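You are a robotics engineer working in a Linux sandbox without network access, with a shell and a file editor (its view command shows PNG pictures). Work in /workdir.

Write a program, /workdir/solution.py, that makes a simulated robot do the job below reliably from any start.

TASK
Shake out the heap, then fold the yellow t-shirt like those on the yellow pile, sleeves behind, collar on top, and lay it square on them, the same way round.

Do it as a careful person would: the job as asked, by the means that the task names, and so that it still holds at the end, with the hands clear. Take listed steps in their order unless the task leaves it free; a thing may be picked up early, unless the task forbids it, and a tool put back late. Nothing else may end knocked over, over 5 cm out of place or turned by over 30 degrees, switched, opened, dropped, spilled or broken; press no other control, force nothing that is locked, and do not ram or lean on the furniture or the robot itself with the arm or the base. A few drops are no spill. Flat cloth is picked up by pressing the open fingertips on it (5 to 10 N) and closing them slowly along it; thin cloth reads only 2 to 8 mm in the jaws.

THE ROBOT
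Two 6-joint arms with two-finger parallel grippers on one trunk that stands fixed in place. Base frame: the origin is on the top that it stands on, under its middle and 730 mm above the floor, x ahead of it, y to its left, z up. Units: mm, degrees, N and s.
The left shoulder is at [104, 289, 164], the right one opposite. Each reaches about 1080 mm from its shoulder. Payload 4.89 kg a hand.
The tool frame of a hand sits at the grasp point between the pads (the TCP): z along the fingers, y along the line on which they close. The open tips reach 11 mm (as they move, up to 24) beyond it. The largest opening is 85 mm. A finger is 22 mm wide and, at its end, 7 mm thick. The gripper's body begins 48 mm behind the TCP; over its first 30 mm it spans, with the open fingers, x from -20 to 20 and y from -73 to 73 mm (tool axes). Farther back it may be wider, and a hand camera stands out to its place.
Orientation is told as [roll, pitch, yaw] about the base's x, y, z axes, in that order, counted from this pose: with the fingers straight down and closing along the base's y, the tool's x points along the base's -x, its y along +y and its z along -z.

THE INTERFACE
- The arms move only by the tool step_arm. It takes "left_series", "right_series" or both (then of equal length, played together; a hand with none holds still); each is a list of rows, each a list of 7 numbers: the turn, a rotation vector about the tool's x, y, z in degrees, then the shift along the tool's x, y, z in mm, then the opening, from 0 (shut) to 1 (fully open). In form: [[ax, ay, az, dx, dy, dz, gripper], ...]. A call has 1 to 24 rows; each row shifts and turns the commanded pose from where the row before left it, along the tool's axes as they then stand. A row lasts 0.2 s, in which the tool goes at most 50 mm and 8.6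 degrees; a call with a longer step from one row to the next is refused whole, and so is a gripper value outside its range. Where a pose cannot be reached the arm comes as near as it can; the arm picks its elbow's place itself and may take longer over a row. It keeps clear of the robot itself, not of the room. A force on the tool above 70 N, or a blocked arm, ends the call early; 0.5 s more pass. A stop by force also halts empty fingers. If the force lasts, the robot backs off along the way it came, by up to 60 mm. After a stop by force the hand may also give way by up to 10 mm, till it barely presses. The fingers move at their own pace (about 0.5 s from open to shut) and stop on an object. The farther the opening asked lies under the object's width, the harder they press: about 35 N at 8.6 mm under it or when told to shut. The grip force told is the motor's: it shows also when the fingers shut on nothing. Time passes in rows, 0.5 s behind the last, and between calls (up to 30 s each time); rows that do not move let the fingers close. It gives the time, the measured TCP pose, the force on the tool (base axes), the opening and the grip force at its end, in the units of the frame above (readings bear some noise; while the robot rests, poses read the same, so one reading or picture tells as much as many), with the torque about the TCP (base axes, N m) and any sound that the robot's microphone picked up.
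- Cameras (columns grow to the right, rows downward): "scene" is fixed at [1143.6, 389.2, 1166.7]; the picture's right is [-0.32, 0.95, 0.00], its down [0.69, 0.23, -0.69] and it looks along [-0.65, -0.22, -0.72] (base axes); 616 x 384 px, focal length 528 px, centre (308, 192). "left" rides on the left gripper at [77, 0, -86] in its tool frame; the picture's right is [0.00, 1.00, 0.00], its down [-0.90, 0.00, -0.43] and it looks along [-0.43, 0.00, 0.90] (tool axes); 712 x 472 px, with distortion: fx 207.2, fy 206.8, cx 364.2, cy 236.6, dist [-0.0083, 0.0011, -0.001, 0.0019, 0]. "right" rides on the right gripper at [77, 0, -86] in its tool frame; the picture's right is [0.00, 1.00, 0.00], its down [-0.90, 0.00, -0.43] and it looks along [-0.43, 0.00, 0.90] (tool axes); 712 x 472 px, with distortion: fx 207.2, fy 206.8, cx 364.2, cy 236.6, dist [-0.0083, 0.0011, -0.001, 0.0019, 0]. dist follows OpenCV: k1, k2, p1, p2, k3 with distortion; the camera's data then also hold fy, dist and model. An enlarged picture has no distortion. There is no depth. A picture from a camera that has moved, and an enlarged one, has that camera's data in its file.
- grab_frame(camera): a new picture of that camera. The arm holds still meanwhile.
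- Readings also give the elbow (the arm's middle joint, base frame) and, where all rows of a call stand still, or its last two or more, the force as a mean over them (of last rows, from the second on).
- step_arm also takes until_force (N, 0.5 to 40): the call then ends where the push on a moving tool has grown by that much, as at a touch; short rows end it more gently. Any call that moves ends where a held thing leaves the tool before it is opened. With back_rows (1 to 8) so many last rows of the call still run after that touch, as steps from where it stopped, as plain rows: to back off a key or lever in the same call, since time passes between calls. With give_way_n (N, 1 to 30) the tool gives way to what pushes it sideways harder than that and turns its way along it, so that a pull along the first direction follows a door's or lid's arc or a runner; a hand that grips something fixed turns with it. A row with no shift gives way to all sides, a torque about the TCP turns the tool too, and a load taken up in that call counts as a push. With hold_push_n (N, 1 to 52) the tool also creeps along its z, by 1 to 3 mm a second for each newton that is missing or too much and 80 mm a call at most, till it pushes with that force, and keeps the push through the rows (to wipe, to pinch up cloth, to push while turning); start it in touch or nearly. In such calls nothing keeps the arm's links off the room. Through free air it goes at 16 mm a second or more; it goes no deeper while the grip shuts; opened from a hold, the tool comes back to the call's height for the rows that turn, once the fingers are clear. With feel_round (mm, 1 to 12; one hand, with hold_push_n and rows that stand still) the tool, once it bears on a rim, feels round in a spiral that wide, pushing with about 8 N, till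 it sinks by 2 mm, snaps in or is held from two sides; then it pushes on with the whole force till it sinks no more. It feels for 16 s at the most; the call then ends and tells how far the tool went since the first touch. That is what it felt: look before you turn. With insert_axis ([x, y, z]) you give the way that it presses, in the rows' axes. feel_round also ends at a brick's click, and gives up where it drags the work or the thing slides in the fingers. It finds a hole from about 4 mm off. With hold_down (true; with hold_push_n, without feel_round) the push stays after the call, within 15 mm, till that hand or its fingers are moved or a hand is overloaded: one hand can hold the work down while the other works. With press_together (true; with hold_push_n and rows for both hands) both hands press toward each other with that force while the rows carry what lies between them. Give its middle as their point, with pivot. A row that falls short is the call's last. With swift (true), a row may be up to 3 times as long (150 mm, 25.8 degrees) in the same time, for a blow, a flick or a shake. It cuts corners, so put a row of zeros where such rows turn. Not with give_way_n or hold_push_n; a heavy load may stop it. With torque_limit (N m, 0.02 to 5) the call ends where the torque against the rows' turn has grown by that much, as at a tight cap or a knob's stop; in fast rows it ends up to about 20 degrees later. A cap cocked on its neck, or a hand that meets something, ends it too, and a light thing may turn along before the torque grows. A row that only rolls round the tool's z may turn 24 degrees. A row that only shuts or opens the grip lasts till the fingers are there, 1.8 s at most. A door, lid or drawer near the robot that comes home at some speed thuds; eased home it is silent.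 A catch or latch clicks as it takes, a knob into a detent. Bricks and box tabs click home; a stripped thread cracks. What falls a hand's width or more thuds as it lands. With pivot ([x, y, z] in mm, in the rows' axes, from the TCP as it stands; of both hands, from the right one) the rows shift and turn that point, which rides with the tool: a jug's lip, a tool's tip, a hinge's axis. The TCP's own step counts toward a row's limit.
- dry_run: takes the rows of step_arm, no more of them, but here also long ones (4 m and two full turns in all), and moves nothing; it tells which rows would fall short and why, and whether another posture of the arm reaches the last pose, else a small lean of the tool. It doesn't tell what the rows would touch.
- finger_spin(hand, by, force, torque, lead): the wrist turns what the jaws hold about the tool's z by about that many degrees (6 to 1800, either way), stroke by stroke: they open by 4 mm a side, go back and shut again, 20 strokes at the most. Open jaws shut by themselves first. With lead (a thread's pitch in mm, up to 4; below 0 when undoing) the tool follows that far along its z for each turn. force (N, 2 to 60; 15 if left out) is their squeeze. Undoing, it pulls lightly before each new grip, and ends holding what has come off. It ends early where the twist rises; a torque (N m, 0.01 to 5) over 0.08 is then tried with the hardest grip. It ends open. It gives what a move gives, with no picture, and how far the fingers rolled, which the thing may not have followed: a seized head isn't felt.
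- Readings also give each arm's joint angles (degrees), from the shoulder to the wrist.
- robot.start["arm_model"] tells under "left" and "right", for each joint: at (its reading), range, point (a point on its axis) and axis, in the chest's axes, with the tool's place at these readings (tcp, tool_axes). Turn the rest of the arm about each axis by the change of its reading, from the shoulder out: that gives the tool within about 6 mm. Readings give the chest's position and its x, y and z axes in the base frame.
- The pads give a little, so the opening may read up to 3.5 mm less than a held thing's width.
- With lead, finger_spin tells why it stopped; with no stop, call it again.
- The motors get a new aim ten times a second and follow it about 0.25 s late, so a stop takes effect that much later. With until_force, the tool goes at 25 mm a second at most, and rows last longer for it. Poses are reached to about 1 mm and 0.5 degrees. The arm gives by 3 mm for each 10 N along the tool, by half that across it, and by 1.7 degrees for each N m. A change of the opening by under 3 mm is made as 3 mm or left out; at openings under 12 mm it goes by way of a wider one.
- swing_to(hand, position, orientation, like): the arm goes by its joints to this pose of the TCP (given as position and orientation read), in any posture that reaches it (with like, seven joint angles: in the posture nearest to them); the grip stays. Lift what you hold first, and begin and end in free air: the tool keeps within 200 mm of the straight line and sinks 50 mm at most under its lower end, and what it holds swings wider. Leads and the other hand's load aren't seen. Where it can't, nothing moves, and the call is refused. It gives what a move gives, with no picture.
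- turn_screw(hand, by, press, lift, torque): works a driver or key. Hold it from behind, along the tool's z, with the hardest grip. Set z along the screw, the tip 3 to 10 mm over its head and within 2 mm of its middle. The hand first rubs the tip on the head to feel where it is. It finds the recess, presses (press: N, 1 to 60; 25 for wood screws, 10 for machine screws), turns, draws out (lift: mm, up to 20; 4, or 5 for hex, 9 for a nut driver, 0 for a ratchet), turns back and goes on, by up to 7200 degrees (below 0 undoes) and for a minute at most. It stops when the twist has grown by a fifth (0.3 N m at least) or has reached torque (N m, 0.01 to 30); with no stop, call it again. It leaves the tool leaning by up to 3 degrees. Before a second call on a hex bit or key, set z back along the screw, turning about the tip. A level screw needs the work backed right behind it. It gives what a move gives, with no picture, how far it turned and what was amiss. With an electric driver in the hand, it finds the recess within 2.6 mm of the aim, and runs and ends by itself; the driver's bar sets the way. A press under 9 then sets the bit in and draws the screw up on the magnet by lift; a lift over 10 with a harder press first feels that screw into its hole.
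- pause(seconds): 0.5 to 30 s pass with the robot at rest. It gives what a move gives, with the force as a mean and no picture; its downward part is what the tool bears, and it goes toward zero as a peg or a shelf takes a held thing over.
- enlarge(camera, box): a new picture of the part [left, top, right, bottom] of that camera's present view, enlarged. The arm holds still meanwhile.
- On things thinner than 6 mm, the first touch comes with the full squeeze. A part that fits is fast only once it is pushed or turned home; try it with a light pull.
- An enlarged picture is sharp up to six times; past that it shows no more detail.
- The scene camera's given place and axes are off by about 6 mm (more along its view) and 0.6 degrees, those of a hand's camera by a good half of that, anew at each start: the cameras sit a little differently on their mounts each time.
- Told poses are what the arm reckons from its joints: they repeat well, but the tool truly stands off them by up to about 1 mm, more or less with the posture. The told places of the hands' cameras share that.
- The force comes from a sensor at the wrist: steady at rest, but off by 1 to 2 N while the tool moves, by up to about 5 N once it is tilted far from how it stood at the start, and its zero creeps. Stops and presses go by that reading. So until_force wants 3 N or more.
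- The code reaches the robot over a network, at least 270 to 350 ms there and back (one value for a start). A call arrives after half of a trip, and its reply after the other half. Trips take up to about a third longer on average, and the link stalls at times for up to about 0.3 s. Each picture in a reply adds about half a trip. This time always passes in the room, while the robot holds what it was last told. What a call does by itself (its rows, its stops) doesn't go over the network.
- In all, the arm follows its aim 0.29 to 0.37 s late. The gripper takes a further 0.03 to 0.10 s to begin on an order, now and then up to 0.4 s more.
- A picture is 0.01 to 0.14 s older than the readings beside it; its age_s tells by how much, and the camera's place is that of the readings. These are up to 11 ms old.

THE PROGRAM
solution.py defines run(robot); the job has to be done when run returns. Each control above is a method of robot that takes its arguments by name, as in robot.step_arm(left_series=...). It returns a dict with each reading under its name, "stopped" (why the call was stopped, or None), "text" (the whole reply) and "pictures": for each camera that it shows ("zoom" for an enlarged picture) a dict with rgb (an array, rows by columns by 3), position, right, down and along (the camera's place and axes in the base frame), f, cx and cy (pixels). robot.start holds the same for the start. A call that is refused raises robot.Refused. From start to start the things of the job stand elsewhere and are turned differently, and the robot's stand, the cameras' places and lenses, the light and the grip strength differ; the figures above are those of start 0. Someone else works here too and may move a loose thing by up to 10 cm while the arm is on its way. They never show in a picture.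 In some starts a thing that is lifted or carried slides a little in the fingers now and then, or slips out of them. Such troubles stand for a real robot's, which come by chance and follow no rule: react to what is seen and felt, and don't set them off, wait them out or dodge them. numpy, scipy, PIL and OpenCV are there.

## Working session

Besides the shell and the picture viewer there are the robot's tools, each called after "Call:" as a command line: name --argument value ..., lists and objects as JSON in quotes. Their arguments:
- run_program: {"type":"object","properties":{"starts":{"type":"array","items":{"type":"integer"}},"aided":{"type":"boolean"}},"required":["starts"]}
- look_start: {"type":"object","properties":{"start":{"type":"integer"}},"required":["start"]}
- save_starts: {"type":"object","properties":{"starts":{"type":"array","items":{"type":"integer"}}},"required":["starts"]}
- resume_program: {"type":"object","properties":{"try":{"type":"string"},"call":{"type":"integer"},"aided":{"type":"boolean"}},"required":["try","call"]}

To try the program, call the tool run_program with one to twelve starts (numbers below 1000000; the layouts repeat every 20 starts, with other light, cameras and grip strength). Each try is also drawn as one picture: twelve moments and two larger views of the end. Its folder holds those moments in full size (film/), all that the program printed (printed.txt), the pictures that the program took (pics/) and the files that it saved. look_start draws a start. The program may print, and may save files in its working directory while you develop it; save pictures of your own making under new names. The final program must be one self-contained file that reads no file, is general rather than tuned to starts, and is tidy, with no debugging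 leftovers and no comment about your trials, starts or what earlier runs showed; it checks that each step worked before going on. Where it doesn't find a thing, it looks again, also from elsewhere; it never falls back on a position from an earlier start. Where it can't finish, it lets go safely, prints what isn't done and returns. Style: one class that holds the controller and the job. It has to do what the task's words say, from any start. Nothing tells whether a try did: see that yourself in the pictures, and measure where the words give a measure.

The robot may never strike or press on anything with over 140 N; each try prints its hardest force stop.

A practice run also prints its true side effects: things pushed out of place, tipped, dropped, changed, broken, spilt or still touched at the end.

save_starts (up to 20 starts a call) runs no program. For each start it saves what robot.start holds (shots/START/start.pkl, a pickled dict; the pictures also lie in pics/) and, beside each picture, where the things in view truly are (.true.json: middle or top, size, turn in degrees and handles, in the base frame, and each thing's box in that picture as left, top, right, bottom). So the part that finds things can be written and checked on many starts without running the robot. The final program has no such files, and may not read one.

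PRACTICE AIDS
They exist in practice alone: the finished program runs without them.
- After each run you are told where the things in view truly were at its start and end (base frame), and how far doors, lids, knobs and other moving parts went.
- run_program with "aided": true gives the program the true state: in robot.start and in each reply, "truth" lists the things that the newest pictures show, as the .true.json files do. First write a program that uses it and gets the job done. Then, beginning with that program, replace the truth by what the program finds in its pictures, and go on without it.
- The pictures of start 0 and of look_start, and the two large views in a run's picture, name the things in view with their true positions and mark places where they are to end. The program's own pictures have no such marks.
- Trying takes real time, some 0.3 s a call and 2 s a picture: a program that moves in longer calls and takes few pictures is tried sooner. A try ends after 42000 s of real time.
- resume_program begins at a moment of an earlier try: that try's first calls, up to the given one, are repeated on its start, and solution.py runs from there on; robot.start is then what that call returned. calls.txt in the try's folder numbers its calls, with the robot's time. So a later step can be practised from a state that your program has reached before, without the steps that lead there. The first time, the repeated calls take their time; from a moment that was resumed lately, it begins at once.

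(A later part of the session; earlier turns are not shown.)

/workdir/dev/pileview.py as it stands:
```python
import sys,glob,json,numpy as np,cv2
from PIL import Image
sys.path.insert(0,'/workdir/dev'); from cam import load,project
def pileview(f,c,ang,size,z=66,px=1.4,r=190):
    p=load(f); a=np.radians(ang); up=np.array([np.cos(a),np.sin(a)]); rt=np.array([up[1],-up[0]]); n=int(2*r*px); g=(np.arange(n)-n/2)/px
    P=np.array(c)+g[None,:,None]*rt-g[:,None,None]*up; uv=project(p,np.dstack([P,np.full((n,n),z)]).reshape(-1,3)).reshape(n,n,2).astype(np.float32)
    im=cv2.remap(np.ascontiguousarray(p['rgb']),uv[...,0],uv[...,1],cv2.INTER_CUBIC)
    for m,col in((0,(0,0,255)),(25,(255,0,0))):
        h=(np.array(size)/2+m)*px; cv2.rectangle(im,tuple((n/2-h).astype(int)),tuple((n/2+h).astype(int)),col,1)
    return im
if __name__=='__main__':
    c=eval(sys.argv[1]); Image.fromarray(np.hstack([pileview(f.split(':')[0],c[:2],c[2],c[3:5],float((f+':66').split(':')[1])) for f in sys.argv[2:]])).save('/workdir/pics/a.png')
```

```bash
cd /workdir/dev; cat src/5_open.py
```

```text
    # ---- opening the shirt out

    def choose_layout(self):
        """Picks the corner by which the folded shirt is drawn to the pile, and where and which way round it is folded."""
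        self.gate = 0.465 * self.base[self.carrier]
        self.lane = bearing(across(self.gate) * SIDE[self.carrier])
        self.corner = np.sign(wrap(self.lane - self.pile[1] - 180.0)) or 1.0
        self.top_hand, self.hem_hand = HANDS if self.corner > 0 else HANDS[::-1]
        side, options = SIDE[self.top_hand], []
        for tilt, x, y in itertools.product(range(0, 16, 5), range(180, 240, 5), range(-30, 35, 5)):
            middle, turn = np.array([x, y], float), side * (90.0 - tilt)
            spots = np.array([(192, 56 - HALF_LENGTH), (255, HALF_LENGTH - 180), (100, HALF_LENGTH), (-72, 45 - HALF_LENGTH), (-78, HALF_LENGTH - 24)])
            *far, near_hem, near_top = placed(spots * (side, 1), middle, turn)
            room = [*map(self.on_table, far), x - 165.0,
                    np.linalg.norm(near_hem - self.base[self.hem_hand]) - 195, np.linalg.norm(near_top - self.base[self.top_hand]) - 208]
            options.append((min(*room, 18.0) + 0.05 * np.minimum(room, 40.0).sum() - 0.6 * tilt, middle, turn))
        _, self.middle, self.turn = max(options, key=lambda option: option[0])

    def shake_heap(self):
        """Takes the heap by its top, shakes it and draws it out on the table."""
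        self.move(self.to_look(HANDS))
        spot = innermost(self.look(HANDS, 30.0)[0] > 0)
        hand = self.hem_hand
        yaw = max((-SIDE[hand] * turn for turn in (45, 75, 15, 105)), key=lambda y: min(15, self.leeway({hand: self.stance(hand, at(spot, 20), y)})))
        self.make_room(hand, [self.stance(hand, at(spot, z), yaw) for z in (20.0, 260.0)])
        for height in (72.0, 40.0, 16.0):
            over = self.stance(hand, at(spot, height), yaw, FULL_GAP)
            self.move({hand: [shifted(over, up=up) for up in (120, 50, 15, 0)] + [shifted(over, up=2 * i, gap=gap) for i, gap in enumerate((40, 0, 0), 1)]})
            if self.holds(hand):
                break
        else:
            self.move({hand: [shifted(self.pose[hand], up=60, gap=PINCH_GAP)]})
            if not self.pinch({hand: (spot, heading(yaw + 90), [at(spot, 200.0)])}):
                raise Setback("the heap could not be picked up")
        side = SIDE[hand]
        shakes = [(300, -side * 110 + side * 25 * (-1) ** i, 470 + 45 * (-1) ** i) for i in range(5)]
        self.move({hand: self.carried(hand, [at(spot, 260)] + shakes, -side * 45 - self.pose[hand][3])}, 110.0)
        self.move({hand: self.carried(hand, [(300, -side * 110, 320), (290, side * 80, 110), (280, side * 190, 45)])}, 70.0)
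        self.move({hand: self.let_go({hand: (0, 0)})[hand] + [self.rest_pose(hand)], OTHER[hand]: [self.pose[OTHER[hand]]] * 5 + [self.side_look(OTHER[hand], -side * 70)]})

    def side_look(self, hand, y):
        return self.look_pose(hand, (290.0, y), 430.0, -SIDE[hand] * 10.0)

    def pinch_end(self, hand, direction, seen=None):
        """Pinches the corner of the cloth that lies farthest in a direction."""
        for _ in range(3):
            tip, outward = self.farthest_tip(self.look([hand])[0] if seen is None else seen, np.array(direction))
            if self.pinch({hand: (tip - 40.0 * outward, outward, [(200, SIDE[hand] * 255, 110)])}):
                return
            self.move({hand: [self.side_look(hand, tip[1] + SIDE[hand] * 100)]})
            seen = None
        raise Setback("the cloth's end could not be pinched")

    def draw_out(self, hand):
        """Hangs the shirt from one hand, shakes it and draws it out; the other hand pinches the end that trails."""
        other, side = OTHER[hand], SIDE[hand]
        high = np.array([300, -side * 150, 625.0])
        lift = self.carried(hand, [self.pose[hand][:3] + 60 * UP, (300, side * 40, 220), (300, 0, 340)], -side * 50 - self.pose[hand][3])
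        self.move({hand: lift, other: [self.pose[other], shifted(self.pose[other], gap=PINCH_GAP), self.rest_pose(other)]}, 100.0)
        self.move({hand: self.carried(hand, [high, high - 80 * UP] * 2 + [high])}, 100.0)
        draw = self.carried(hand, [(300, -side * 190, 560), (300, -side * 40, 440), (300, side * 270, 270)])
        self.move({hand: draw, other: [self.pose[other]] * 2 + [self.side_look(other, -side * 170)]}, 70.0)
        self.pinch_end(other, (0.0, -side))

    def spread(self, slack_width, height):
        """Raises both hands and draws them apart till the cloth is taut; returns how far apart they may stay."""
        self.move({h: self.carried(h, [self.pose[h][:3] + 50 * UP, (440, SIDE[h] * slack_width / 2, height)]) for h in HANDS}, 100.0)
        self.play({h: self.carried(h, [(440, SIDE[h] * (slack_width / 2 + 95), height)]) for h in HANDS}, until_force=3.0)
        if not all(map(self.holds, HANDS)):
            raise Setback("the cloth slipped out of the fingers")
        return self.pose["left"][1] - self.pose["right"][1] - 20.0

    def lay_doubled(self):
        """Lays down the shirt that hangs between a hem corner and the far sleeve, lets that sleeve go and looks."""
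        hand, width = self.top_hand, self.spread(np.linalg.norm(self.pose["left"][:3] - self.pose["right"][:3]), 400.0)
        way = [(470, 0, 360), (420, 0, 300), (260, 0, 150), (205, 10, 90)]
        self.move({h: self.carried(h, [(x, SIDE[h] * (width / 2 - slack), z) for x, slack, z in way]) for h in HANDS}, 70.0)
        self.move({hand: [shifted(self.pose[hand], up=up, gap=PINCH_GAP) for up in (-10, -5, 90)] + [self.look_pose(hand, (310.0, SIDE[hand] * 60.0), 520.0)]})
        return self.look([hand])[0]

    def pinch_free_shoulder(self, seen):
        """Takes and lifts the shoulder that lies on the side of the held hem corner; tells whether it lay free."""
        hand, side, hem = self.top_hand, SIDE[self.top_hand], self.pose[self.hem_hand][:2]
        seen = seen * (GRID[..., 0] > hem[0] + 70)
        if (seen > 0).sum() * CELL ** 2 < 15000:
            return False
        corner, slants = np.array([15 - HALF_WIDTH, 15 - HALF_LENGTH]), np.arange(14.0, 55.0, 5.0)

        def doubled(points, slant):
            along, beside = (points - corner) @ heading(90 - slant), (points - corner) @ heading(-slant)
            return np.stack([side * np.abs(beside), along], -1)

        shapes = [[doubled(layer, slant) for layer in creased(SHIRT, corner, heading(-slant))] for slant in slants]
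        k, origin, turn, amiss = self.match(seen, shapes, side * 90.0 + np.array([-9.0, 0.0, 9.0]), hem - (25.0, 0.0))
        if slants[k] < 31 or amiss > 0.095 * self.lenience:
            return False
        shoulder = placed(doubled(np.array([-SHOULDER, HALF_LENGTH - 36]), slants[k]), origin, turn)
        turn -= side * slants[k]
        along, outward = heading(turn), self.far_side(turn)
        spot = self.edge_along(seen, shoulder, along) - 32.0 * along - PINCH_GAP / 2 * outward
        spin = wrap(side * 90.0 - turn)
        if not self.pinch({hand: (spot, outward, [at(spot, 120), (440, side * 190, 450), (110, side * 190, 40)])}, spin=spin):
            return False
        self.move({hand: self.carried(hand, [self.pose[hand][:3] + 120 * UP], spin)}, 100.0)
        return True

    @staticmethod
    def edge_along(seen, start, outward):
        """Where the cloth ends on a line through a point near its edge."""
        line = start + np.arange(-60.0, 100.0, 2.0)[:, None] * outward
        inside = np.where(seen[tuple(cell_of(line).T)] > 0, 1, -1)
        return line[np.argmax(np.cumsum(inside))]

    def ends_in_sleeve(self, seen, direction):
        """Whether the cloth's outermost corner narrows behind a cuff's width, as a sleeve does and the hem does not."""
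        away = np.linalg.norm(GRID[seen > 0] - self.farthest_tip(seen, direction)[0], axis=1)
        inner, outer = ((np.abs(away - radius) < 7).sum() / radius for radius in (82.0, 132.0))
        return outer < 0.885 * inner

    def open_out(self):
        """From any state to the shirt lying open across the table, by the corners that trail when it is drawn out."""
        side, ahead = SIDE[self.top_hand], np.array([1.0, 0.0])
        self.shake_heap()
        self.pinch_end(self.top_hand, (0.0, side))
        self.draw_out(self.top_hand)
        holder = self.hem_hand
        for _ in range(7):
            self.draw_out(holder)
            seen, holder = self.lay_doubled(), self.top_hand
            if self.pinch_free_shoulder(seen):
                width = self.spread(340.0, 450.0)
                if 370 < width < 420:
                    return self.lay_open(width)
                continue
            if not self.ends_in_sleeve(seen, ahead):
                holder = self.hem_hand
                self.move({holder: self.let_go({holder: (0, 0)})[holder], self.top_hand: [self.rest_pose(self.top_hand)]})
            self.pinch_end(holder, ahead, seen)
        raise Setback("the shirt did not open")

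    def lay_open(self, width):
        """Lays down the shirt that hangs by the shoulder and the hem corner of one side, where the table has most room."""
        side, outward = SIDE[self.top_hand], np.array([1.0, 0.0])
        middle = max(range(-20, 41, 10), key=lambda y: min(self.on_table((490, y + side * 110)), self.on_table((420, y - side * HALF_LENGTH))))
        hem = np.array([100.0, middle - side * (HALF_LENGTH - 28)])
        routes = {self.hem_hand: self.way_down(hem, outward, SLEEVE + 150), self.top_hand: self.way_down(hem + (5, side * width), outward, SLEEVE + SHOULDER)}
        self.lay(routes, {self.hem_hand: side * 90.0 - self.pose[self.hem_hand][3], self.top_hand: 0.0}, -outward)

    @staticmethod
    def way_down(end, outward, hang):
        """The way of a hand that lays down cloth of this hanging length, so that it lies `outward` of the way's end."""
        way = np.vstack([hang * np.array([(1.16, 1.1), (0.95, 0.8), (0.355, 0.355)]), (22, 42), (0, 13)])
        return [at(end + out * outward, z) for out, z in way]

    def lay(self, routes, spins, onward):
        """Lays down the shirt that hangs from both hands, its lower end first."""
        self.move({h: self.carried(h, [self.pose[h][:3] + 50 * UP, routes[h][0]], spins[h]) for h in HANDS}, 100.0)
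        self.move({h: self.carried(h, routes[h][1:]) for h in HANDS}, 60.0)
        self.release({h: onward for h in HANDS})

    def release(self, onward):
        """Lets go and brings the cameras back over the table."""
        for share in (1.0, 0.5, 0.0):
            paths, room = self.steer(self.let_go({h: share * direction for h, direction in onward.items()}))
            if room > 15 or room > 0 and self.in_reach(paths):
                break
        if not self.play(paths):
            self.raise_hands(HANDS)
        self.move(self.to_look(HANDS))

    def raise_hands(self, hands):
        """Opens the jaws and raises the hands, the one farther from the mast first."""
        for hand in sorted(hands, key=lambda h: -np.linalg.norm(self.pose[h][:2])):
            heights = (2.0, 4.0, 6.0 + max(0.0, 100 - self.pose[hand][2]), 8.0 + max(0.0, 300 - self.pose[hand][2]))
            self.play(self.steer({hand: [shifted(self.pose[hand], up=up, gap=PINCH_GAP) for up in heights]})[0])
```

```bash
cd /workdir/dev; cat src/6_fold.py; cat wrap.py job.py build.sh ed.py
```

```text
    # ---- folding

    def far_side(self, turn):
        """The direction across the shirt that leads away from the robot."""
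        return heading(turn - SIDE[self.top_hand] * 90.0)

    def on_shirt(self, fit, points):
        """Where points of the shirt lie, given towards its far side and its collar."""
        return placed(np.asarray(points, float) * (SIDE[self.top_hand], 1), *fit)

    def near_fold(self):
        """How far from the shirt's middle line the first side is folded at each hand's end.

        The front rolls towards that crease when the folded shirt is moved, so it lies wide of the half width.
        """
        return {self.top_hand: self.pile[2][0] / 2, self.hem_hand: self.pile[2][0] / 2 + 4.0}

    def turn_over(self, seen, fits, folds):
        """Lifts the shirt along a line on its far side and lays it on its other face, with that side folded in on top."""
        top = self.on_shirt(fits[self.top_hand], (folds[self.top_hand], HALF_LENGTH - 26))
        hem = self.on_shirt(fits[self.hem_hand], (folds[self.hem_hand], -HALF_LENGTH))
        along = unit(top - hem)
        top, hem = self.edge_along(seen, top, along), self.edge_along(seen, hem, -along)
        outward, ridges = self.far_side(bearing(along)), {}
        for hand, edge, inward in ((self.hem_hand, hem + 26.0 * along, along), (self.top_hand, top - 32.0 * along, -along)):
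            ridges[hand] = max((edge + by * inward for by in range(0, 100, 6)), key=lambda p: min(self.on_table(p + PINCH_GAP / 2 * outward), 14.0))
        span, goal = np.linalg.norm(ridges["left"] - ridges["right"]), self.far_side(self.turn)
        end = self.middle + (33.0 - self.pile[2][0] / 2) * goal + ((ridges[self.hem_hand] - hem) @ along - HALF_LENGTH) * heading(self.turn)

        def routes(width):
            return {h: self.way_down(end + up * heading(self.turn), goal, SLEEVE + folds[h]) for h, up in ((self.hem_hand, 0.0), (self.top_hand, width))}

        spin = wrap(self.turn - bearing(along))
        if not self.pinch({h: (ridges[h] - PINCH_GAP / 2 * outward, outward, routes(span)[h]) for h in HANDS}, spin=spin):
            return False
        pleated = np.linalg.norm(top - hem) < 2 * HALF_LENGTH - 52
        self.lay(routes(self.spread(span, 400.0) if pleated else span + 9.0), {h: spin for h in HANDS}, -goal)
        return True

    def near_crease(self, seen, fits):
        """The near edge's point at each hand's end, how far it lies outside its fold line there, and how much it bows."""
        points, errors = {}, {}
        for hand, along in ((self.top_hand, HALF_LENGTH - 75), (self.hem_hand, 30 - HALF_LENGTH)):
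            due, outward = self.on_shirt(fits[hand], (-self.near_fold()[hand], along)), -self.far_side(fits[hand][1])
            points[hand] = self.edge_along(seen, due, outward)
            errors[hand] = (points[hand] - due) @ outward
        chord = np.linspace(*points.values(), 7)[1:-1]
        return points, errors, max(np.linalg.norm(self.edge_along(seen, point, outward) - point) for point in chord)

    def fold_far_side(self, seen, fits):
        """Folds the far side in by its cuff and its hem, to the pile's width; narrower at the shoulders, which spread later."""
        near, errors, _ = self.near_crease(seen, fits)
        outward = self.far_side(bearing(near[self.top_hand] - near[self.hem_hand]))
        widths = {self.top_hand: self.pile[2][0] - 22.0 + 0.4 * errors[self.top_hand], self.hem_hand: self.pile[2][0] - 4.0}
        line = [near[h] + width * outward for h, width in widths.items()]
        outward, plan = self.far_side(bearing(line[0] - line[1])), {}
        edges = {
            self.hem_hand: [(HALF_WIDTH, up - HALF_LENGTH) for up in range(26, 130, 10)],
            self.top_hand: np.linspace((246, HALF_LENGTH - 150), (218, HALF_LENGTH - 196), 6),
        }
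        for hand, points in edges.items():
            spots = [self.edge_along(seen, point, outward) - 30.0 * outward for point in self.on_shirt(fits[hand], points)]
            spot = max(spots, key=lambda p: min(self.on_table(p + PINCH_GAP * outward), 14.0))
            spot = self.off_edge(spot + PINCH_GAP / 2 * outward, outward) - PINCH_GAP / 2 * outward
            flap = (spot - line[0]) @ outward - 4.0
            way = [(0.15 * flap, 16 + 0.3 * flap), (0.55 * flap, 16 + 0.6 * flap), (1.1 * flap, 14 + 0.62 * flap), (1.65 * flap - 3, 16 + 0.35 * flap), (2 * flap - 8, 17.0)]
            plan[hand] = (spot, outward, [at(spot - back * outward, z) for back, z in way])
        if not self.pinch(plan):
            return False
        self.move({h: self.carried(h, plan[h][2]) for h in HANDS}, 40.0)
        self.release({h: -outward for h in HANDS})
        return True

    def look_down(self, height=3.0):
        """Looks at the front of the table with both hands."""
        self.move(self.to_look([h for h in HANDS if self.pose[h][2] < 440]))
        return self.look(HANDS, height)

    def fold_sides(self):
        """Turns the shirt over till it lies face down with the near side folded in, then folds the far side in."""
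        side = SIDE[self.top_hand]
        widths = np.append(np.arange(76.0, 175.0, 8.0), [200.0, 230.0, 259.0])
        shapes = [creased(SHIRT, np.array([-side * width, 0.0]), np.array([-side, 0.0])) for width in widths]
        ends = {self.top_hand: ((side * 130, HALF_LENGTH - 90), 150), self.hem_hand: ((side * 130, 40 - HALF_LENGTH), 120)}
        turned_from = None
        for turns in range(7):
            seen, views = self.look_down()
            k, middle, turn, amiss = self.match(seen, shapes, self.turn + np.arange(-18.0, 19.0, 9.0))
            if amiss > 0.3:
                raise Setback("the shirt does not lie open")
            fits = {h: self.local_fit(seen, shapes[k], middle, turn, *ends[h]) for h in HANDS}
            _, errors, bow = self.near_crease(seen, fits)
            face = "front" if turned_from == "back" or self.shows_print(seen, views) else "back"
            if face == "back" and turned_from == "front" and max(180 * amiss, bow, *map(abs, errors.values())) < self.lenience * (20 + 2 * turns):
                if self.fold_far_side(seen, fits):
                    return
            elif face == "front" and errors[self.top_hand] > -40:
                if self.turn_over(seen, fits, self.near_fold()):
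                    turned_from = "front"
            elif self.turn_over(seen, fits, dict.fromkeys(HANDS, 116.0)):
                turned_from = "back" if face == "back" else None
        raise Setback("the sides could not be folded in")

    def seen_box(self, seen, turn):
        """Middle, lengthwise direction and (width, length) of the folded cloth, whose length lies about along `turn`."""
        middle, angle, size = outline_box(GRID[seen > 0])
        k = max(range(4), key=lambda quarter: heading(angle + 90 * quarter) @ heading(turn))
        return middle, heading(angle + 90 * k), size if k % 2 else size[::-1]

    def fold_in_half(self):
        """Lays the shoulders on the hem."""
        for _ in range(3):
            seen, _ = self.look_down(6.0)
            middle, along, (width, length) = self.seen_box(seen, self.turn)
            if abs(width - self.pile[2][0]) > 45 * self.lenience or length < 420:
                raise Setback("the sides are not folded in")
            top, hem = (np.mean([self.edge_along(seen, middle + end * along + 90.0 * out, out) for out in np.outer((1, -1), across(along))], axis=0) for end in (170.0, -170.0))
            grips = []
            for beside in np.outer((-70.0, 70.0), across(along)):
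                spot = self.edge_along(seen, top + beside + 60.0 * along, along) - 25.0 * along
                goal = hem + beside - along * ((spot - top) @ along + 10.0)
                span = np.linalg.norm(goal - spot)
                arc = ((0.03, 0.08), (0.2, 0.26), (0.5, 0.36), (0.78, 0.24), (0.95, 0.08), (1.0, 0.0))
                grips.append((spot, along, [at(spot + (goal - spot) * share, 20 + span * rise) for share, rise in arc]))
            plan = self.pinch(dict(zip(HANDS, grips)), dict(zip(HANDS, grips[::-1])))
            if plan:
                self.move({h: self.carried(h, plan[h][2]) for h in HANDS}, 48.0)
                return self.release({h: -along for h in HANDS})
        raise Setback("the shoulders could not be pinched")

    # ---- onto the pile

    def swing_route(self, middle, along, inset):
        """Ways of the crease's corners that swing the folded shirt before the gap between the mast and the carrier's foot."""
        way = self.lane - self.corner * bearing(inset + (15.0, 0.0))
        start, end = middle - 60.0 * along, self.gate - 145.0 * heading(self.lane) - 60.0 * heading(way)
        shares = np.linspace(0, 1, 8)
        turns = wrap(way - bearing(along)) * shares ** (1 + np.linalg.norm(end - start) / 120)
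        corners = {self.carrier: (-self.corner * inset[1], inset[0] + 60.0), OTHER[self.carrier]: (self.corner * inset[1], inset[0] + 60.0)}
        return {h: [at(placed(corner, start + (end - start) * share, bearing(along) + turn), 22.0) for share, turn in zip(shares, turns)] for h, corner in corners.items()}, turns

    def tow_route(self, inset):
        """Points for the hand that draws the shirt by a corner onto the pile, and the shirt's heading at each."""
        centre, collar, _ = self.pile
        last = heading(collar + 180.0 + self.corner * bearing(inset + (15.0, 0.0)))
        goal = centre - inset[0] * heading(collar) - self.corner * inset[1] * across(heading(collar)) + 8.0 * last
        tail, first = 1.5 * np.linalg.norm(inset), heading(self.lane)
        pull = np.linalg.norm(goal - tail * last - self.gate) / 3
        knots = np.array([self.gate, self.gate + pull * first, goal - (tail + pull) * last, goal - tail * last])
        track = [(self.gate - back * first, first) for back in (150.0, 75.0)]
        for t in np.linspace(0, 1, 9):
            point = np.array([(1 - t) ** 3, 3 * t * (1 - t) ** 2, 3 * t * t * (1 - t), t ** 3]) @ knots
            track.append((point, unit(np.array([(1 - t) ** 2, 2 * t * (1 - t), t * t]) @ np.diff(knots, axis=0))))
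        tips = [point + tail * tangent for point, tangent in track]
        heights = np.interp(np.linalg.norm(tips - goal, axis=1), [0, 110, 300, 400], PILE_HEIGHT + np.array([22, 42, 48, -25]))
        return list(np.column_stack([tips, heights])), [wrap(bearing(tangent) - self.lane) for _, tangent in track]

    def lay_on_pile(self):
        """Swings the folded shirt round by its crease, then draws it by one corner past the mast and up onto the pile."""
        hand, helper = self.carrier, OTHER[self.carrier]
        for _ in range(3):
            middle, along, size = self.seen_box(self.look_down(15.0)[0], self.turn)
            if np.abs(size - self.pile[2]).max() > 45 * self.lenience:
                raise Setback("the shirt is not folded to the pile's size")
            inset = size[::-1] / 2 - (32.0, 22.0)
            (swing, turns), (tow, bends) = self.swing_route(middle, along, inset), self.tow_route(inset)
            later = {hand: [swing[hand][-1]] * 2 + tow, helper: [swing[helper][-1] + 80 * UP, self.rest_pose(helper)[:3]]}
            if self.pinch({h: (swing[h][0][:2], along, swing[h] + later[h]) for h in HANDS}, spin=[*turns, *(turns[-1] + [0, 0, *bends])], height=16.0, scoop=9.0):
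                self.move({h: self.carried(h, swing[h], turns) for h in HANDS}, 20.0)
                self.move(self.let_go({helper: 0.3 * heading(bearing(along) + turns[-1])}), 48.0)
                self.move({helper: [self.rest_pose(helper)]})
                self.move({hand: self.carried(hand, tow, bends)}, 36.0)
                return self.move(self.let_go({hand: -heading(self.pile[1])}), 48.0)
        raise Setback("the folded shirt could not be pinched")

    def look_at_pile(self):
        """Measures the pile again, in case it has been moved."""
        hand, rear = self.carrier, self.rear_pose(self.carrier)
        self.move({hand: self.round_mast(hand, self.pose[hand], rear)})
        self.pile = self.measure_pile(self.pile[0])
        self.move({hand: [rear]})
        self.move(self.to_look([hand]))
        if not self.pile:
            self.look_round(60.0)

    def misfit(self):
        """How far the shirt on the pile stands out over the pile's edges, and how far its print lies off its place."""
        centre, collar, size = self.pile
        self.move({self.carrier: [self.view_over(self.carrier, centre, 450.0)]})
        found = self.top_shirt(self.plan_view(self.picture(self.carrier), PILE_HEIGHT + 14), centre)
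        if not found:
            raise Setback("the shirt does not show its front on the pile")
        axes = np.array([across(heading(collar)), heading(collar)]).T
        overhang = (np.abs((GRID[found[0]] - centre) @ axes) - size / 2).max()
        return overhang, np.abs((found[1] - centre) @ axes + (0.0, DISC_BELOW)).max()

    # ---- the job

    def fetch(self):
        """Takes hold of the shirt where it lies behind the mast or on the pile."""
        hand, centre = self.carrier, self.pile[0]
        self.move({OTHER[hand]: [self.rest_pose(OTHER[hand])], hand: self.round_mast(hand, self.pose[hand], self.rear_pose(hand))})
        self.move({hand: [self.view_over(hand, (self.gate + centre) / 2, 560.0)]})
        yellow = self.colours(self.plan_view(self.picture(hand), 30.0))[0] & (stamp([self.table]) > 0)
        beside = patches(yellow & (np.linalg.norm(GRID - centre, axis=-1) > 185))
        spot, height = (innermost(beside[0]), 16.0) if beside else (centre + 20.0 * unit(centre - self.base[hand]), PILE_HEIGHT + 22)
        if not self.pinch(*({hand: (spot, heading(angle), [at(spot, 250.0)])} for angle in (0.0, 90.0)), height=height):
            raise Setback("the shirt could not be taken up again")

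    def start_over(self):
        """From any state to the shirt lying on the front of the table, with both hands above it."""
        holding = [h for h in HANDS if self.holds(h)][:1]
        self.raise_hands([h for h in HANDS if h not in holding])
        if not holding:
            self.move(self.to_look(HANDS))
            if not self.pile:
                return
            try:
                if GRID[self.look(HANDS, 20.0)[0] > 0].mean(0)[0] > 110:
                    return
            except Setback:
                pass
            self.fetch()
        hand = (holding + [self.carrier])[0]
        self.move({OTHER[hand]: [self.rest_pose(OTHER[hand])], hand: self.carried(hand, [at(self.pose[hand], max(self.pose[hand][2], 400.0))])}, 80.0)
        front = self.stance(hand, np.array([290.0, 0.0, 520.0]), -SIDE[hand] * 45)
        self.move({hand: self.round_mast(hand, self.pose[hand], front) + [shifted(front, (0, SIDE[hand] * 60), -430)]}, 80.0)
        self.move(self.let_go({hand: (0, 0)}))
        self.move(self.to_look(HANDS))

    def attempt(self, number):
        """One go at the whole job."""
        if number:
            self.start_over()
        if not self.pile:
            self.look_round(50.0 * (number % 3))
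        self.choose_layout()
        self.open_out()
        self.fold_sides()
        self.fold_in_half()
        self.look_at_pile()
        self.lay_on_pile()
        overhang, offset = self.misfit()
        if max(overhang, offset) > 24 * self.lenience:
            raise Setback(f"the shirt lies up to {max(overhang, offset):.0f} mm off square on the pile")


# ---------------- development wrapper
import time, traceback
from PIL import Image
def fmt(x):
    if isinstance(x,np.ndarray): return str(np.round(x).astype(int).tolist()).replace(' ','')
    if isinstance(x,(float,np.floating)): return f'{x:.2f}' if abs(x)<3 else f'{x:.0f}'
    if isinstance(x,(tuple,list)): return '('+','.join(map(fmt,x))+')'
    if isinstance(x,dict): return '{'+' '.join(f'{k[0]}:{fmt(v)}' for k,v in x.items())+'}'
    return str(x)
class Dev(ShirtFolder):
    def __init__(s,robot):
        super().__init__(robot); s.f=open('log.txt','w'); s.t0=time.time(); s.k=0; s.im=None; s.tr=None; s.truth()
    def say(s,*a): print(*map(fmt,a),file=s.f,flush=True)
    def where(s):
        return next(f'{f.name}' for f in traceback.extract_stack()[::-1] if f.name not in('where','play','move','look','picture','match','pinch','<dictcomp>','<listcomp>','release','lay','steer','look_down','packet'))
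    def truth(s):
        for t in s.now.get('truth',[]):
            if t['name']=='yellow band t-shirt':
                c=fmt(np.array(t['own_corners']+[t['neck']]))+f" open {t['lies_open']} top {t['top_z']:.0f}"; s.T=t
                if c[:40]!=s.tr: s.say('    truth',c)
                s.tr=c[:40]
    def picture(s,c):
        p=super().picture(c); s.truth(); s.n=getattr(s,'n',0)+1; return p
    def choose_layout(s):
        super().choose_layout(); s.say('pile',s.pile,s.carrier,'edges',s.table.sum(1).max(),(s.table[:,0]-s.table[:,1]).max()); s.say('layout',s.middle,s.turn)
    def look_at_pile(s):
        super().look_at_pile(); s.say('pile',s.pile,s.carrier)
    def misfit(s):
        s.arrived=True
        try: r=super().misfit(); s.say('result',r); return r
        finally: s.say('    pic misfit',f'#{s.n}'); s.move({s.carrier:[s.view_over(s.carrier,s.pile[0],330.)]}); s.picture(s.carrier); s.say('    pic close',f'#{s.n}')
    def move(s,paths,*a,**k):
        h=next(iter(paths),None)
        if s.where()=='lay_on_pile' and list(paths)==[OTHER[s.carrier]] and paths[h][-1][2]==330 and s.holds(s.carrier):
            super().move({h:[s.look_pose(h,(290.,SIDE[s.carrier]*60),480.)]}); s.picture(h); s.say('    pic swung',f'#{s.n}')
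        return super().move(paths,*a,**k)
    def why(s,paths):
        return min(((float(d[k].min()),' '.join(k),p) for p in s.steps(paths,70.,25.) for d in [s.margins(p)] for k in d),key=lambda a:a[0])
    def steer(s,paths):
        t=time.process_time(); r=super().steer(paths)
        if r[1]<6: s.say('   path',s.where(),s.why(r[0]),f'{time.process_time()-t:.1f}s')
        return r
    def play(s,paths,pace=48.0,**o):
        ok=super().play(paths,pace,**o); n=s.now
        s.say(f"[{time.time()-s.t0:.0f}|{n['t']}]",s.where(),'PINCH' if 'hold_push_n' in o else '','' if ok else 'SHORT '+str(n['stopped'])[:90],*[f"{h[0]}{fmt(s.read_pose(h,0)[:6])} F{np.linalg.norm(n[h+'_contact_force']):.0f} g{n[h+'_finger_gap']}/{n[h+'_finger_force']:.0f}" for h in paths]); return ok
    def flush(s):
        if s.im is not None: Image.fromarray(s.im).save(f'view{s.k:02d}.png')
    def px(s,P): P=np.asarray(P,float); return np.round(np.stack([(440-P[...,1])/2,(700-P[...,0])/2],-1)).astype(np.int32)
    def look(s,hands,height=3.0):
        seen,views=super().look(hands,height); s.k+=1
        rgb=[cv2.cvtColor(v,cv2.COLOR_HSV2RGB) for v in views]; w=[sum(s.colours(v))*1.+(v[...,2]>0)*0.01 for v in views]
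        im=(sum(r*k[...,None] for r,k in zip(rgb,w))/(sum(w)[...,None]+1e-6)*255).clip(0,255).astype(np.uint8)
        s.im=cv2.resize(im[400:205:-1,335:115:-1],None,fx=2,fy=2,interpolation=cv2.INTER_CUBIC); s.say('    view',s.k,s.where(),*[f'#{s.n-i}' for i in range(len(hands))][::-1])
        cv2.polylines(s.im,[s.px(s.table)],True,(255,255,255)); cv2.putText(s.im,s.where(),(4,385),0,0.5,(255,255,255))
        if hasattr(s,'T'):
            for i,p in enumerate(s.T['own_corners']+[s.T['neck']]): cv2.putText(s.im,'hhssn'[i],tuple(s.px(p[:2])+[-3,4]),0,0.45,(255,0,0))
        s.flush(); return seen,views
    def match(s,seen,shapes,turns,origin=None):
        r=super().match(seen,shapes,turns,origin); s.say('    match',r)
        cv2.polylines(s.im,[s.px(placed(p,r[1],r[2])) for p in shapes[r[0]]],True,(0,255,255)); s.flush(); return r
    def shows_print(s,*a):
        r=super().shows_print(*a); s.say('    print',r,int(s.print_mask(a[1],cv2.erode(np.uint8(a[0]>0),np.ones((7,7),np.uint8))>0).sum()*16)); return r
    def near_crease(s,*a):
        r=super().near_crease(*a); s.say('    crease',r[1],r[2],'fits',a[1])
        for p in r[0].values(): cv2.circle(s.im,tuple(s.px(p)),3,(255,0,255),1)
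        s.flush(); return r
    def in_reach(s,*a):
        r=super().in_reach(*a); s.say('    dry',r); return r
    def spread(s,*a):
        r=super().spread(*a); s.say('    width',r); return r
    def seen_box(s,*a):
        r=super().seen_box(*a); s.say('    box',r[0],bearing(r[1]),r[2]); return r
    def pinch(s,edges,*a,**k):
        for spot,o,_ in edges.values(): cv2.line(s.im,tuple(s.px(spot)),tuple(s.px(spot+o*PINCH_GAP)),(255,0,255),2)
        s.flush(); return super().pinch(edges,*a,**k)
def run(robot):
    if 'arm_model' not in robot.start:
        robot.start['arm_model']={h:{'point':[[60.,SIDE[h]*420.,0]]} for h in HANDS}
    if 'left_position' not in robot.start or 'right_position' not in robot.start: robot.start.update(robot.pause(seconds=0.5))
    s=Dev(robot)
    try: job(s)
    except Setback as e: s.say('STOPPED',e); print('STOPPED',e)
    except Exception: s.say('CRASH',traceback.format_exc()); print(traceback.format_exc())
def job(s):
    import os
    s.lenience=float(os.environ.get('LEN',1))
    if os.environ.get('FLAT'): s.open_out=lambda: s.move(s.to_look(HANDS))
    for number in range(4):
        try: s.attempt(number); s.say('DONE'); return
        except Setback as e:
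            s.say('SETBACK',e)
            if os.environ.get('REDO'):
                if number: return
            elif s.now["t"]>190 or hasattr(s,'arrived') or os.environ.get('FLAT'): return
cd /workdir; cat dev/src/[1-9]*.py dev/wrap.py dev/job.py > solution.py
import glob
def rep(a,b,cnt=1):
    hits=[f for f in glob.glob('/workdir/dev/src/*.py')+['/workdir/dev/wrap.py','/workdir/dev/job.py'] if a in open(f).read()]
    assert hits,('missing',a[:60])
    n=sum(open(f).read().count(a) for f in hits); assert cnt==0 or n==cnt,(n,a[:60])
    for f in hits: s=open(f).read(); open(f,'w').write(s.replace(a,b))
def method(name,text):
    import re
    for f in glob.glob('/workdir/dev/src/*.py'):
        s=open(f).read(); m=re.search(r'(    @staticmethod\n)?    def '+name+r'\(.*?(?=^    def |^    @|^    # ----|^\S|\Z)',s,re.S|re.M)
        if m: open(f,'w').write(s[:m.start()]+(text.strip('\n')+'\n\n' if text else '')+s[m.end():]); return
    raise Exception(name)
```

```bash
cd /workdir/dev; cat replay.py; cat close.py; cat views.py; ls ../runs | tail -12; ls ../runs/019_start13 ../runs/019_start13/pics | head -80
```

```text
import pickle,numpy as np,glob,types,re,sys,json
sys.path.insert(0,'/workdir/dev')
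from cam import load
from PIL import Image
exec(''.join(open(f).read() for f in sorted(glob.glob('/workdir/dev/src/[1-9]*.py'))))
def folder(n=0): return ShirtFolder(types.SimpleNamespace(start=pickle.load(open(f'/workdir/shots/{n%20}/start.pkl','rb'))))
def replay(d,want=None):
    """yields folder, view number, where, seen, views, truth"""
    n=int(d.split('start')[-1]); F=folder(n); pics=[f for f in sorted(glob.glob(d+'/pics/*.png')) if not f.split('/')[-1].startswith('000') and 'scene' not in f]
    log=open(d+'/log.txt').read().splitlines(); F.read_survey([load(f) for f in pics[:4]]); m=re.search(r'pile \((\[.*?\]),(.*?),(\[.*?\])\) (\w+)','\n'.join(log))
    F.pile=(np.array(eval(m[1]),float),float(m[2]),np.array(eval(m[3]),float)); F.carrier=m[4]; F.choose_layout()
    m=re.search(r'layout (\[.*?\]) (\S+)','\n'.join(log)); F.middle,F.turn=np.array(eval(m[1]),float),float(m[2])
    i=4+sum('measure_pile' in l and l[0]=='[' for l in log); T=None
    for l in log:
        if l.startswith('    truth'): T=np.array(eval(l.split()[1]),float)
        if l.startswith('    view'):
            k,w=l.split()[1:3]; c=1 if w.startswith('pinch_') or w=='lay_doubled' else 2; fs=pics[i:i+c]; i+=c
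            if want and w not in want: continue
            it=iter(fs); F.picture=lambda h: load(next(it)); F.files=fs
            yield (F,int(k),w,*F.look(HANDS[:c],30. if w=='shake_heap' else 3.),T)
def px(P,z=2): P=np.asarray(P,float); return np.round(np.stack([(440-P[...,1])/4*z,(700-P[...,0])/4*z],-1)).astype(np.int32)
def image(F,views,z=2):
    rgb=[cv2.cvtColor(v,cv2.COLOR_HSV2RGB) for v in views]; w=[sum(F.colours(v))*1.+(v[...,2]>0)*0.01 for v in views]
    im=(sum(r*k[...,None] for r,k in zip(rgb,w))/(sum(w)[...,None]+1e-6)*255).clip(0,255).astype(np.uint8)
    return cv2.resize(im[400:205:-1,335:115:-1],None,fx=z,fy=z,interpolation=cv2.INTER_CUBIC)
def sheet(ims,c,w=None):
    w=w or 1560//c; h=w*ims[0].shape[0]//ims[0].shape[1]; S=Image.new('RGB',(w*c,h*-(-len(ims)//c)))
    for i,a in enumerate(ims): S.paste(Image.fromarray(a).resize((w,h),Image.LANCZOS),(i%c*w,i//c*h))
    S.save('/workdir/pics/a.png')
# close.py run start... : sharp plan views of the last folding steps, collar up
import sys,glob,re,numpy as np,cv2
sys.path.insert(0,'/workdir/dev')
from PIL import Image
from pileview import pileview
from cam import load
def items(d):
    log=open(d+'/log.txt').read().splitlines(); pics=[f for f in sorted(glob.glob(d+'/pics/*.png')) if not f.split('/')[-1].startswith('000') and 'scene' not in f and 'zoom' not in f]
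    out=[]; T=None
    for i,l in enumerate(log):
        if l.startswith('    truth'): T=np.array(eval(l.split()[1]),float)
        if l.startswith('    view') or l.startswith('    pic'):
            w=l.split()[2 if 'view' in l[:9] else 1]; fs=[pics[int(k)-1] for k in re.findall(r'#(\d+)',l)]
            nxt=next((x for x in log[i+1:i+3] if x.startswith('    box') or x.startswith('    match')),None)
            out.append([w,fs,nxt,T])
    return out,log,pics
def tile(fs,c,ang,z,T,size,W,label):
    f=min(fs,key=lambda f:np.linalg.norm(np.array(load(f)['position'][:2])-c)); im=pileview(f,c,ang,size,z,W/360,180).copy()
    a=np.radians(ang); up=np.array([np.cos(a),np.sin(a)]); rt=np.array([up[1],-up[0]])
    if T is not None:
        for i,p in enumerate(T): cv2.putText(im,'hhssn'[i],(int(W/2+(p[:2]-c)@rt*W/360)-4,int(W/2-(p[:2]-c)@up*W/360)+4),0,0.5,(255,0,0))
    cv2.putText(im,label,(3,12),0,0.45,(255,255,255)); return cv2.resize(im,(W,W))
if __name__=='__main__':
    rows=[]; W=312
    for n in sys.argv[2:]:
        d=glob.glob(f'/workdir/runs/{sys.argv[1]}_start{n}')[0] if '_' not in n else '/workdir/runs/'+n; it,log,pics=items(d); row=[]
        m=[re.search(r'pile \((\[.*?\]),(.*?),(\[.*?\])\) (\w+)',l) for l in log if l.startswith('pile')][-1]; pc,pa,ps=np.array(eval(m[1]),float),float(m[2]),np.array(eval(m[3]),float)
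        last={o[0]:o for o in it}; sg=1 if m[4]=='left' else -1
        for w in('fold_sides','fold_in_half','lay_on_pile'):
            if w not in last or not last[w][2]: continue
            _,fs,l,T=last[w]
            if w=='fold_sides': m=re.search(r'\(\d+,(\[.*?\]),(.*?),',l)
            else: m=re.search(r'box (\[.*?\]) (\S+)',l)
            c,a=np.array(eval(m[1]),float),float(m[2]); u=np.array([np.cos(np.radians(a)),np.sin(np.radians(a))])
            if w=='fold_sides': row.append(tile(fs,c+120*u+70*np.array([u[1],-u[0]]),a,3,T,(0,0),W,f'{n} {w}'))
            elif w=='fold_in_half': row.append(tile(fs,c+120*u,a,6,T,(200,240),W,w))
            else: row.append(tile(fs,c,a+180,15,T,ps,W,w))
        if 'swung' in last: row.append(tile(last['swung'][1],np.array([171.,sg*175]),-32 if sg<0 else -48,15,last['swung'][3],ps,W,'swung'))
        if 'misfit' in last: row.append(tile(last.get('close',last['misfit'])[1],pc,pa,64,None,ps,W,'pile'))
        rows.append(np.hstack(row+[np.zeros((W,W,3),np.uint8)]*(5-len(row))))
    Image.fromarray(np.vstack(rows)).save('/workdir/pics/a.png')
import sys,glob
from PIL import Image,ImageDraw
# views.py size pattern dir... : one row per dir
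w=int(sys.argv[1]); rows=[sorted(glob.glob(d+'/'+sys.argv[2])) for d in sys.argv[3:]]; per=1560//w
rows=[r[i:i+per] for r in rows for i in range(0,max(1,len(r)),per)]
a=Image.open([r for r in rows if r][0][0]); h=w*a.height//a.width
im=Image.new('RGB',(w*max(map(len,rows)),h*len(rows)))
for i,r in enumerate(rows):
    for j,f in enumerate(r):
        a=Image.open(f).convert('RGB').resize((w,h),Image.LANCZOS); ImageDraw.Draw(a).text((2,2),f.split('/')[-2].split('start')[-1]+' '+f.split('/')[-1][:-4]); im.paste(a,(j*w,i*h))
im.save('/workdir/pics/a.png')
018_start10
018_start11
018_start5
018_start6
018_start8
018_start9
019_start12
019_start13
019_start14
019_start15
019_start6
019_start7
../runs/019_start13:
calls.txt
film
film.png
log.txt
pics
printed.txt
solution.py
view01.png
view02.png
view03.png
view04.png
view05.png
view06.png
view07.png
view08.png
view09.png
view10.png
view11.png
view12.png

../runs/019_start13/pics:
000_left.json
000_left.png
000_right.json
000_right.png
000_scene.json
000_scene.png
002_left.json
002_left.png
003_right.json
003_right.png
006_left.json
006_left.png
007_right.json
007_right.png
009_right.json
009_right.png
015_left.json
015_left.png
016_right.json
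016_right.png
024_left.json
024_left.png
032_right.json
032_right.png
041_left.json
041_left.png
050_left.json
050_left.png
064_left.json
064_left.png
065_right.json
065_right.png
075_left.json
075_left.png
076_right.json
076_right.png
085_left.json
085_left.png
086_right.json
086_right.png
095_left.json
095_left.png
096_right.json
096_right.png
105_left.json
105_left.png
106_right.json
106_right.png
115_left.json
115_left.png
116_right.json
116_right.png
131_right.json
131_right.png
134_left.json
134_left.png
135_right.json
135_right.png
```

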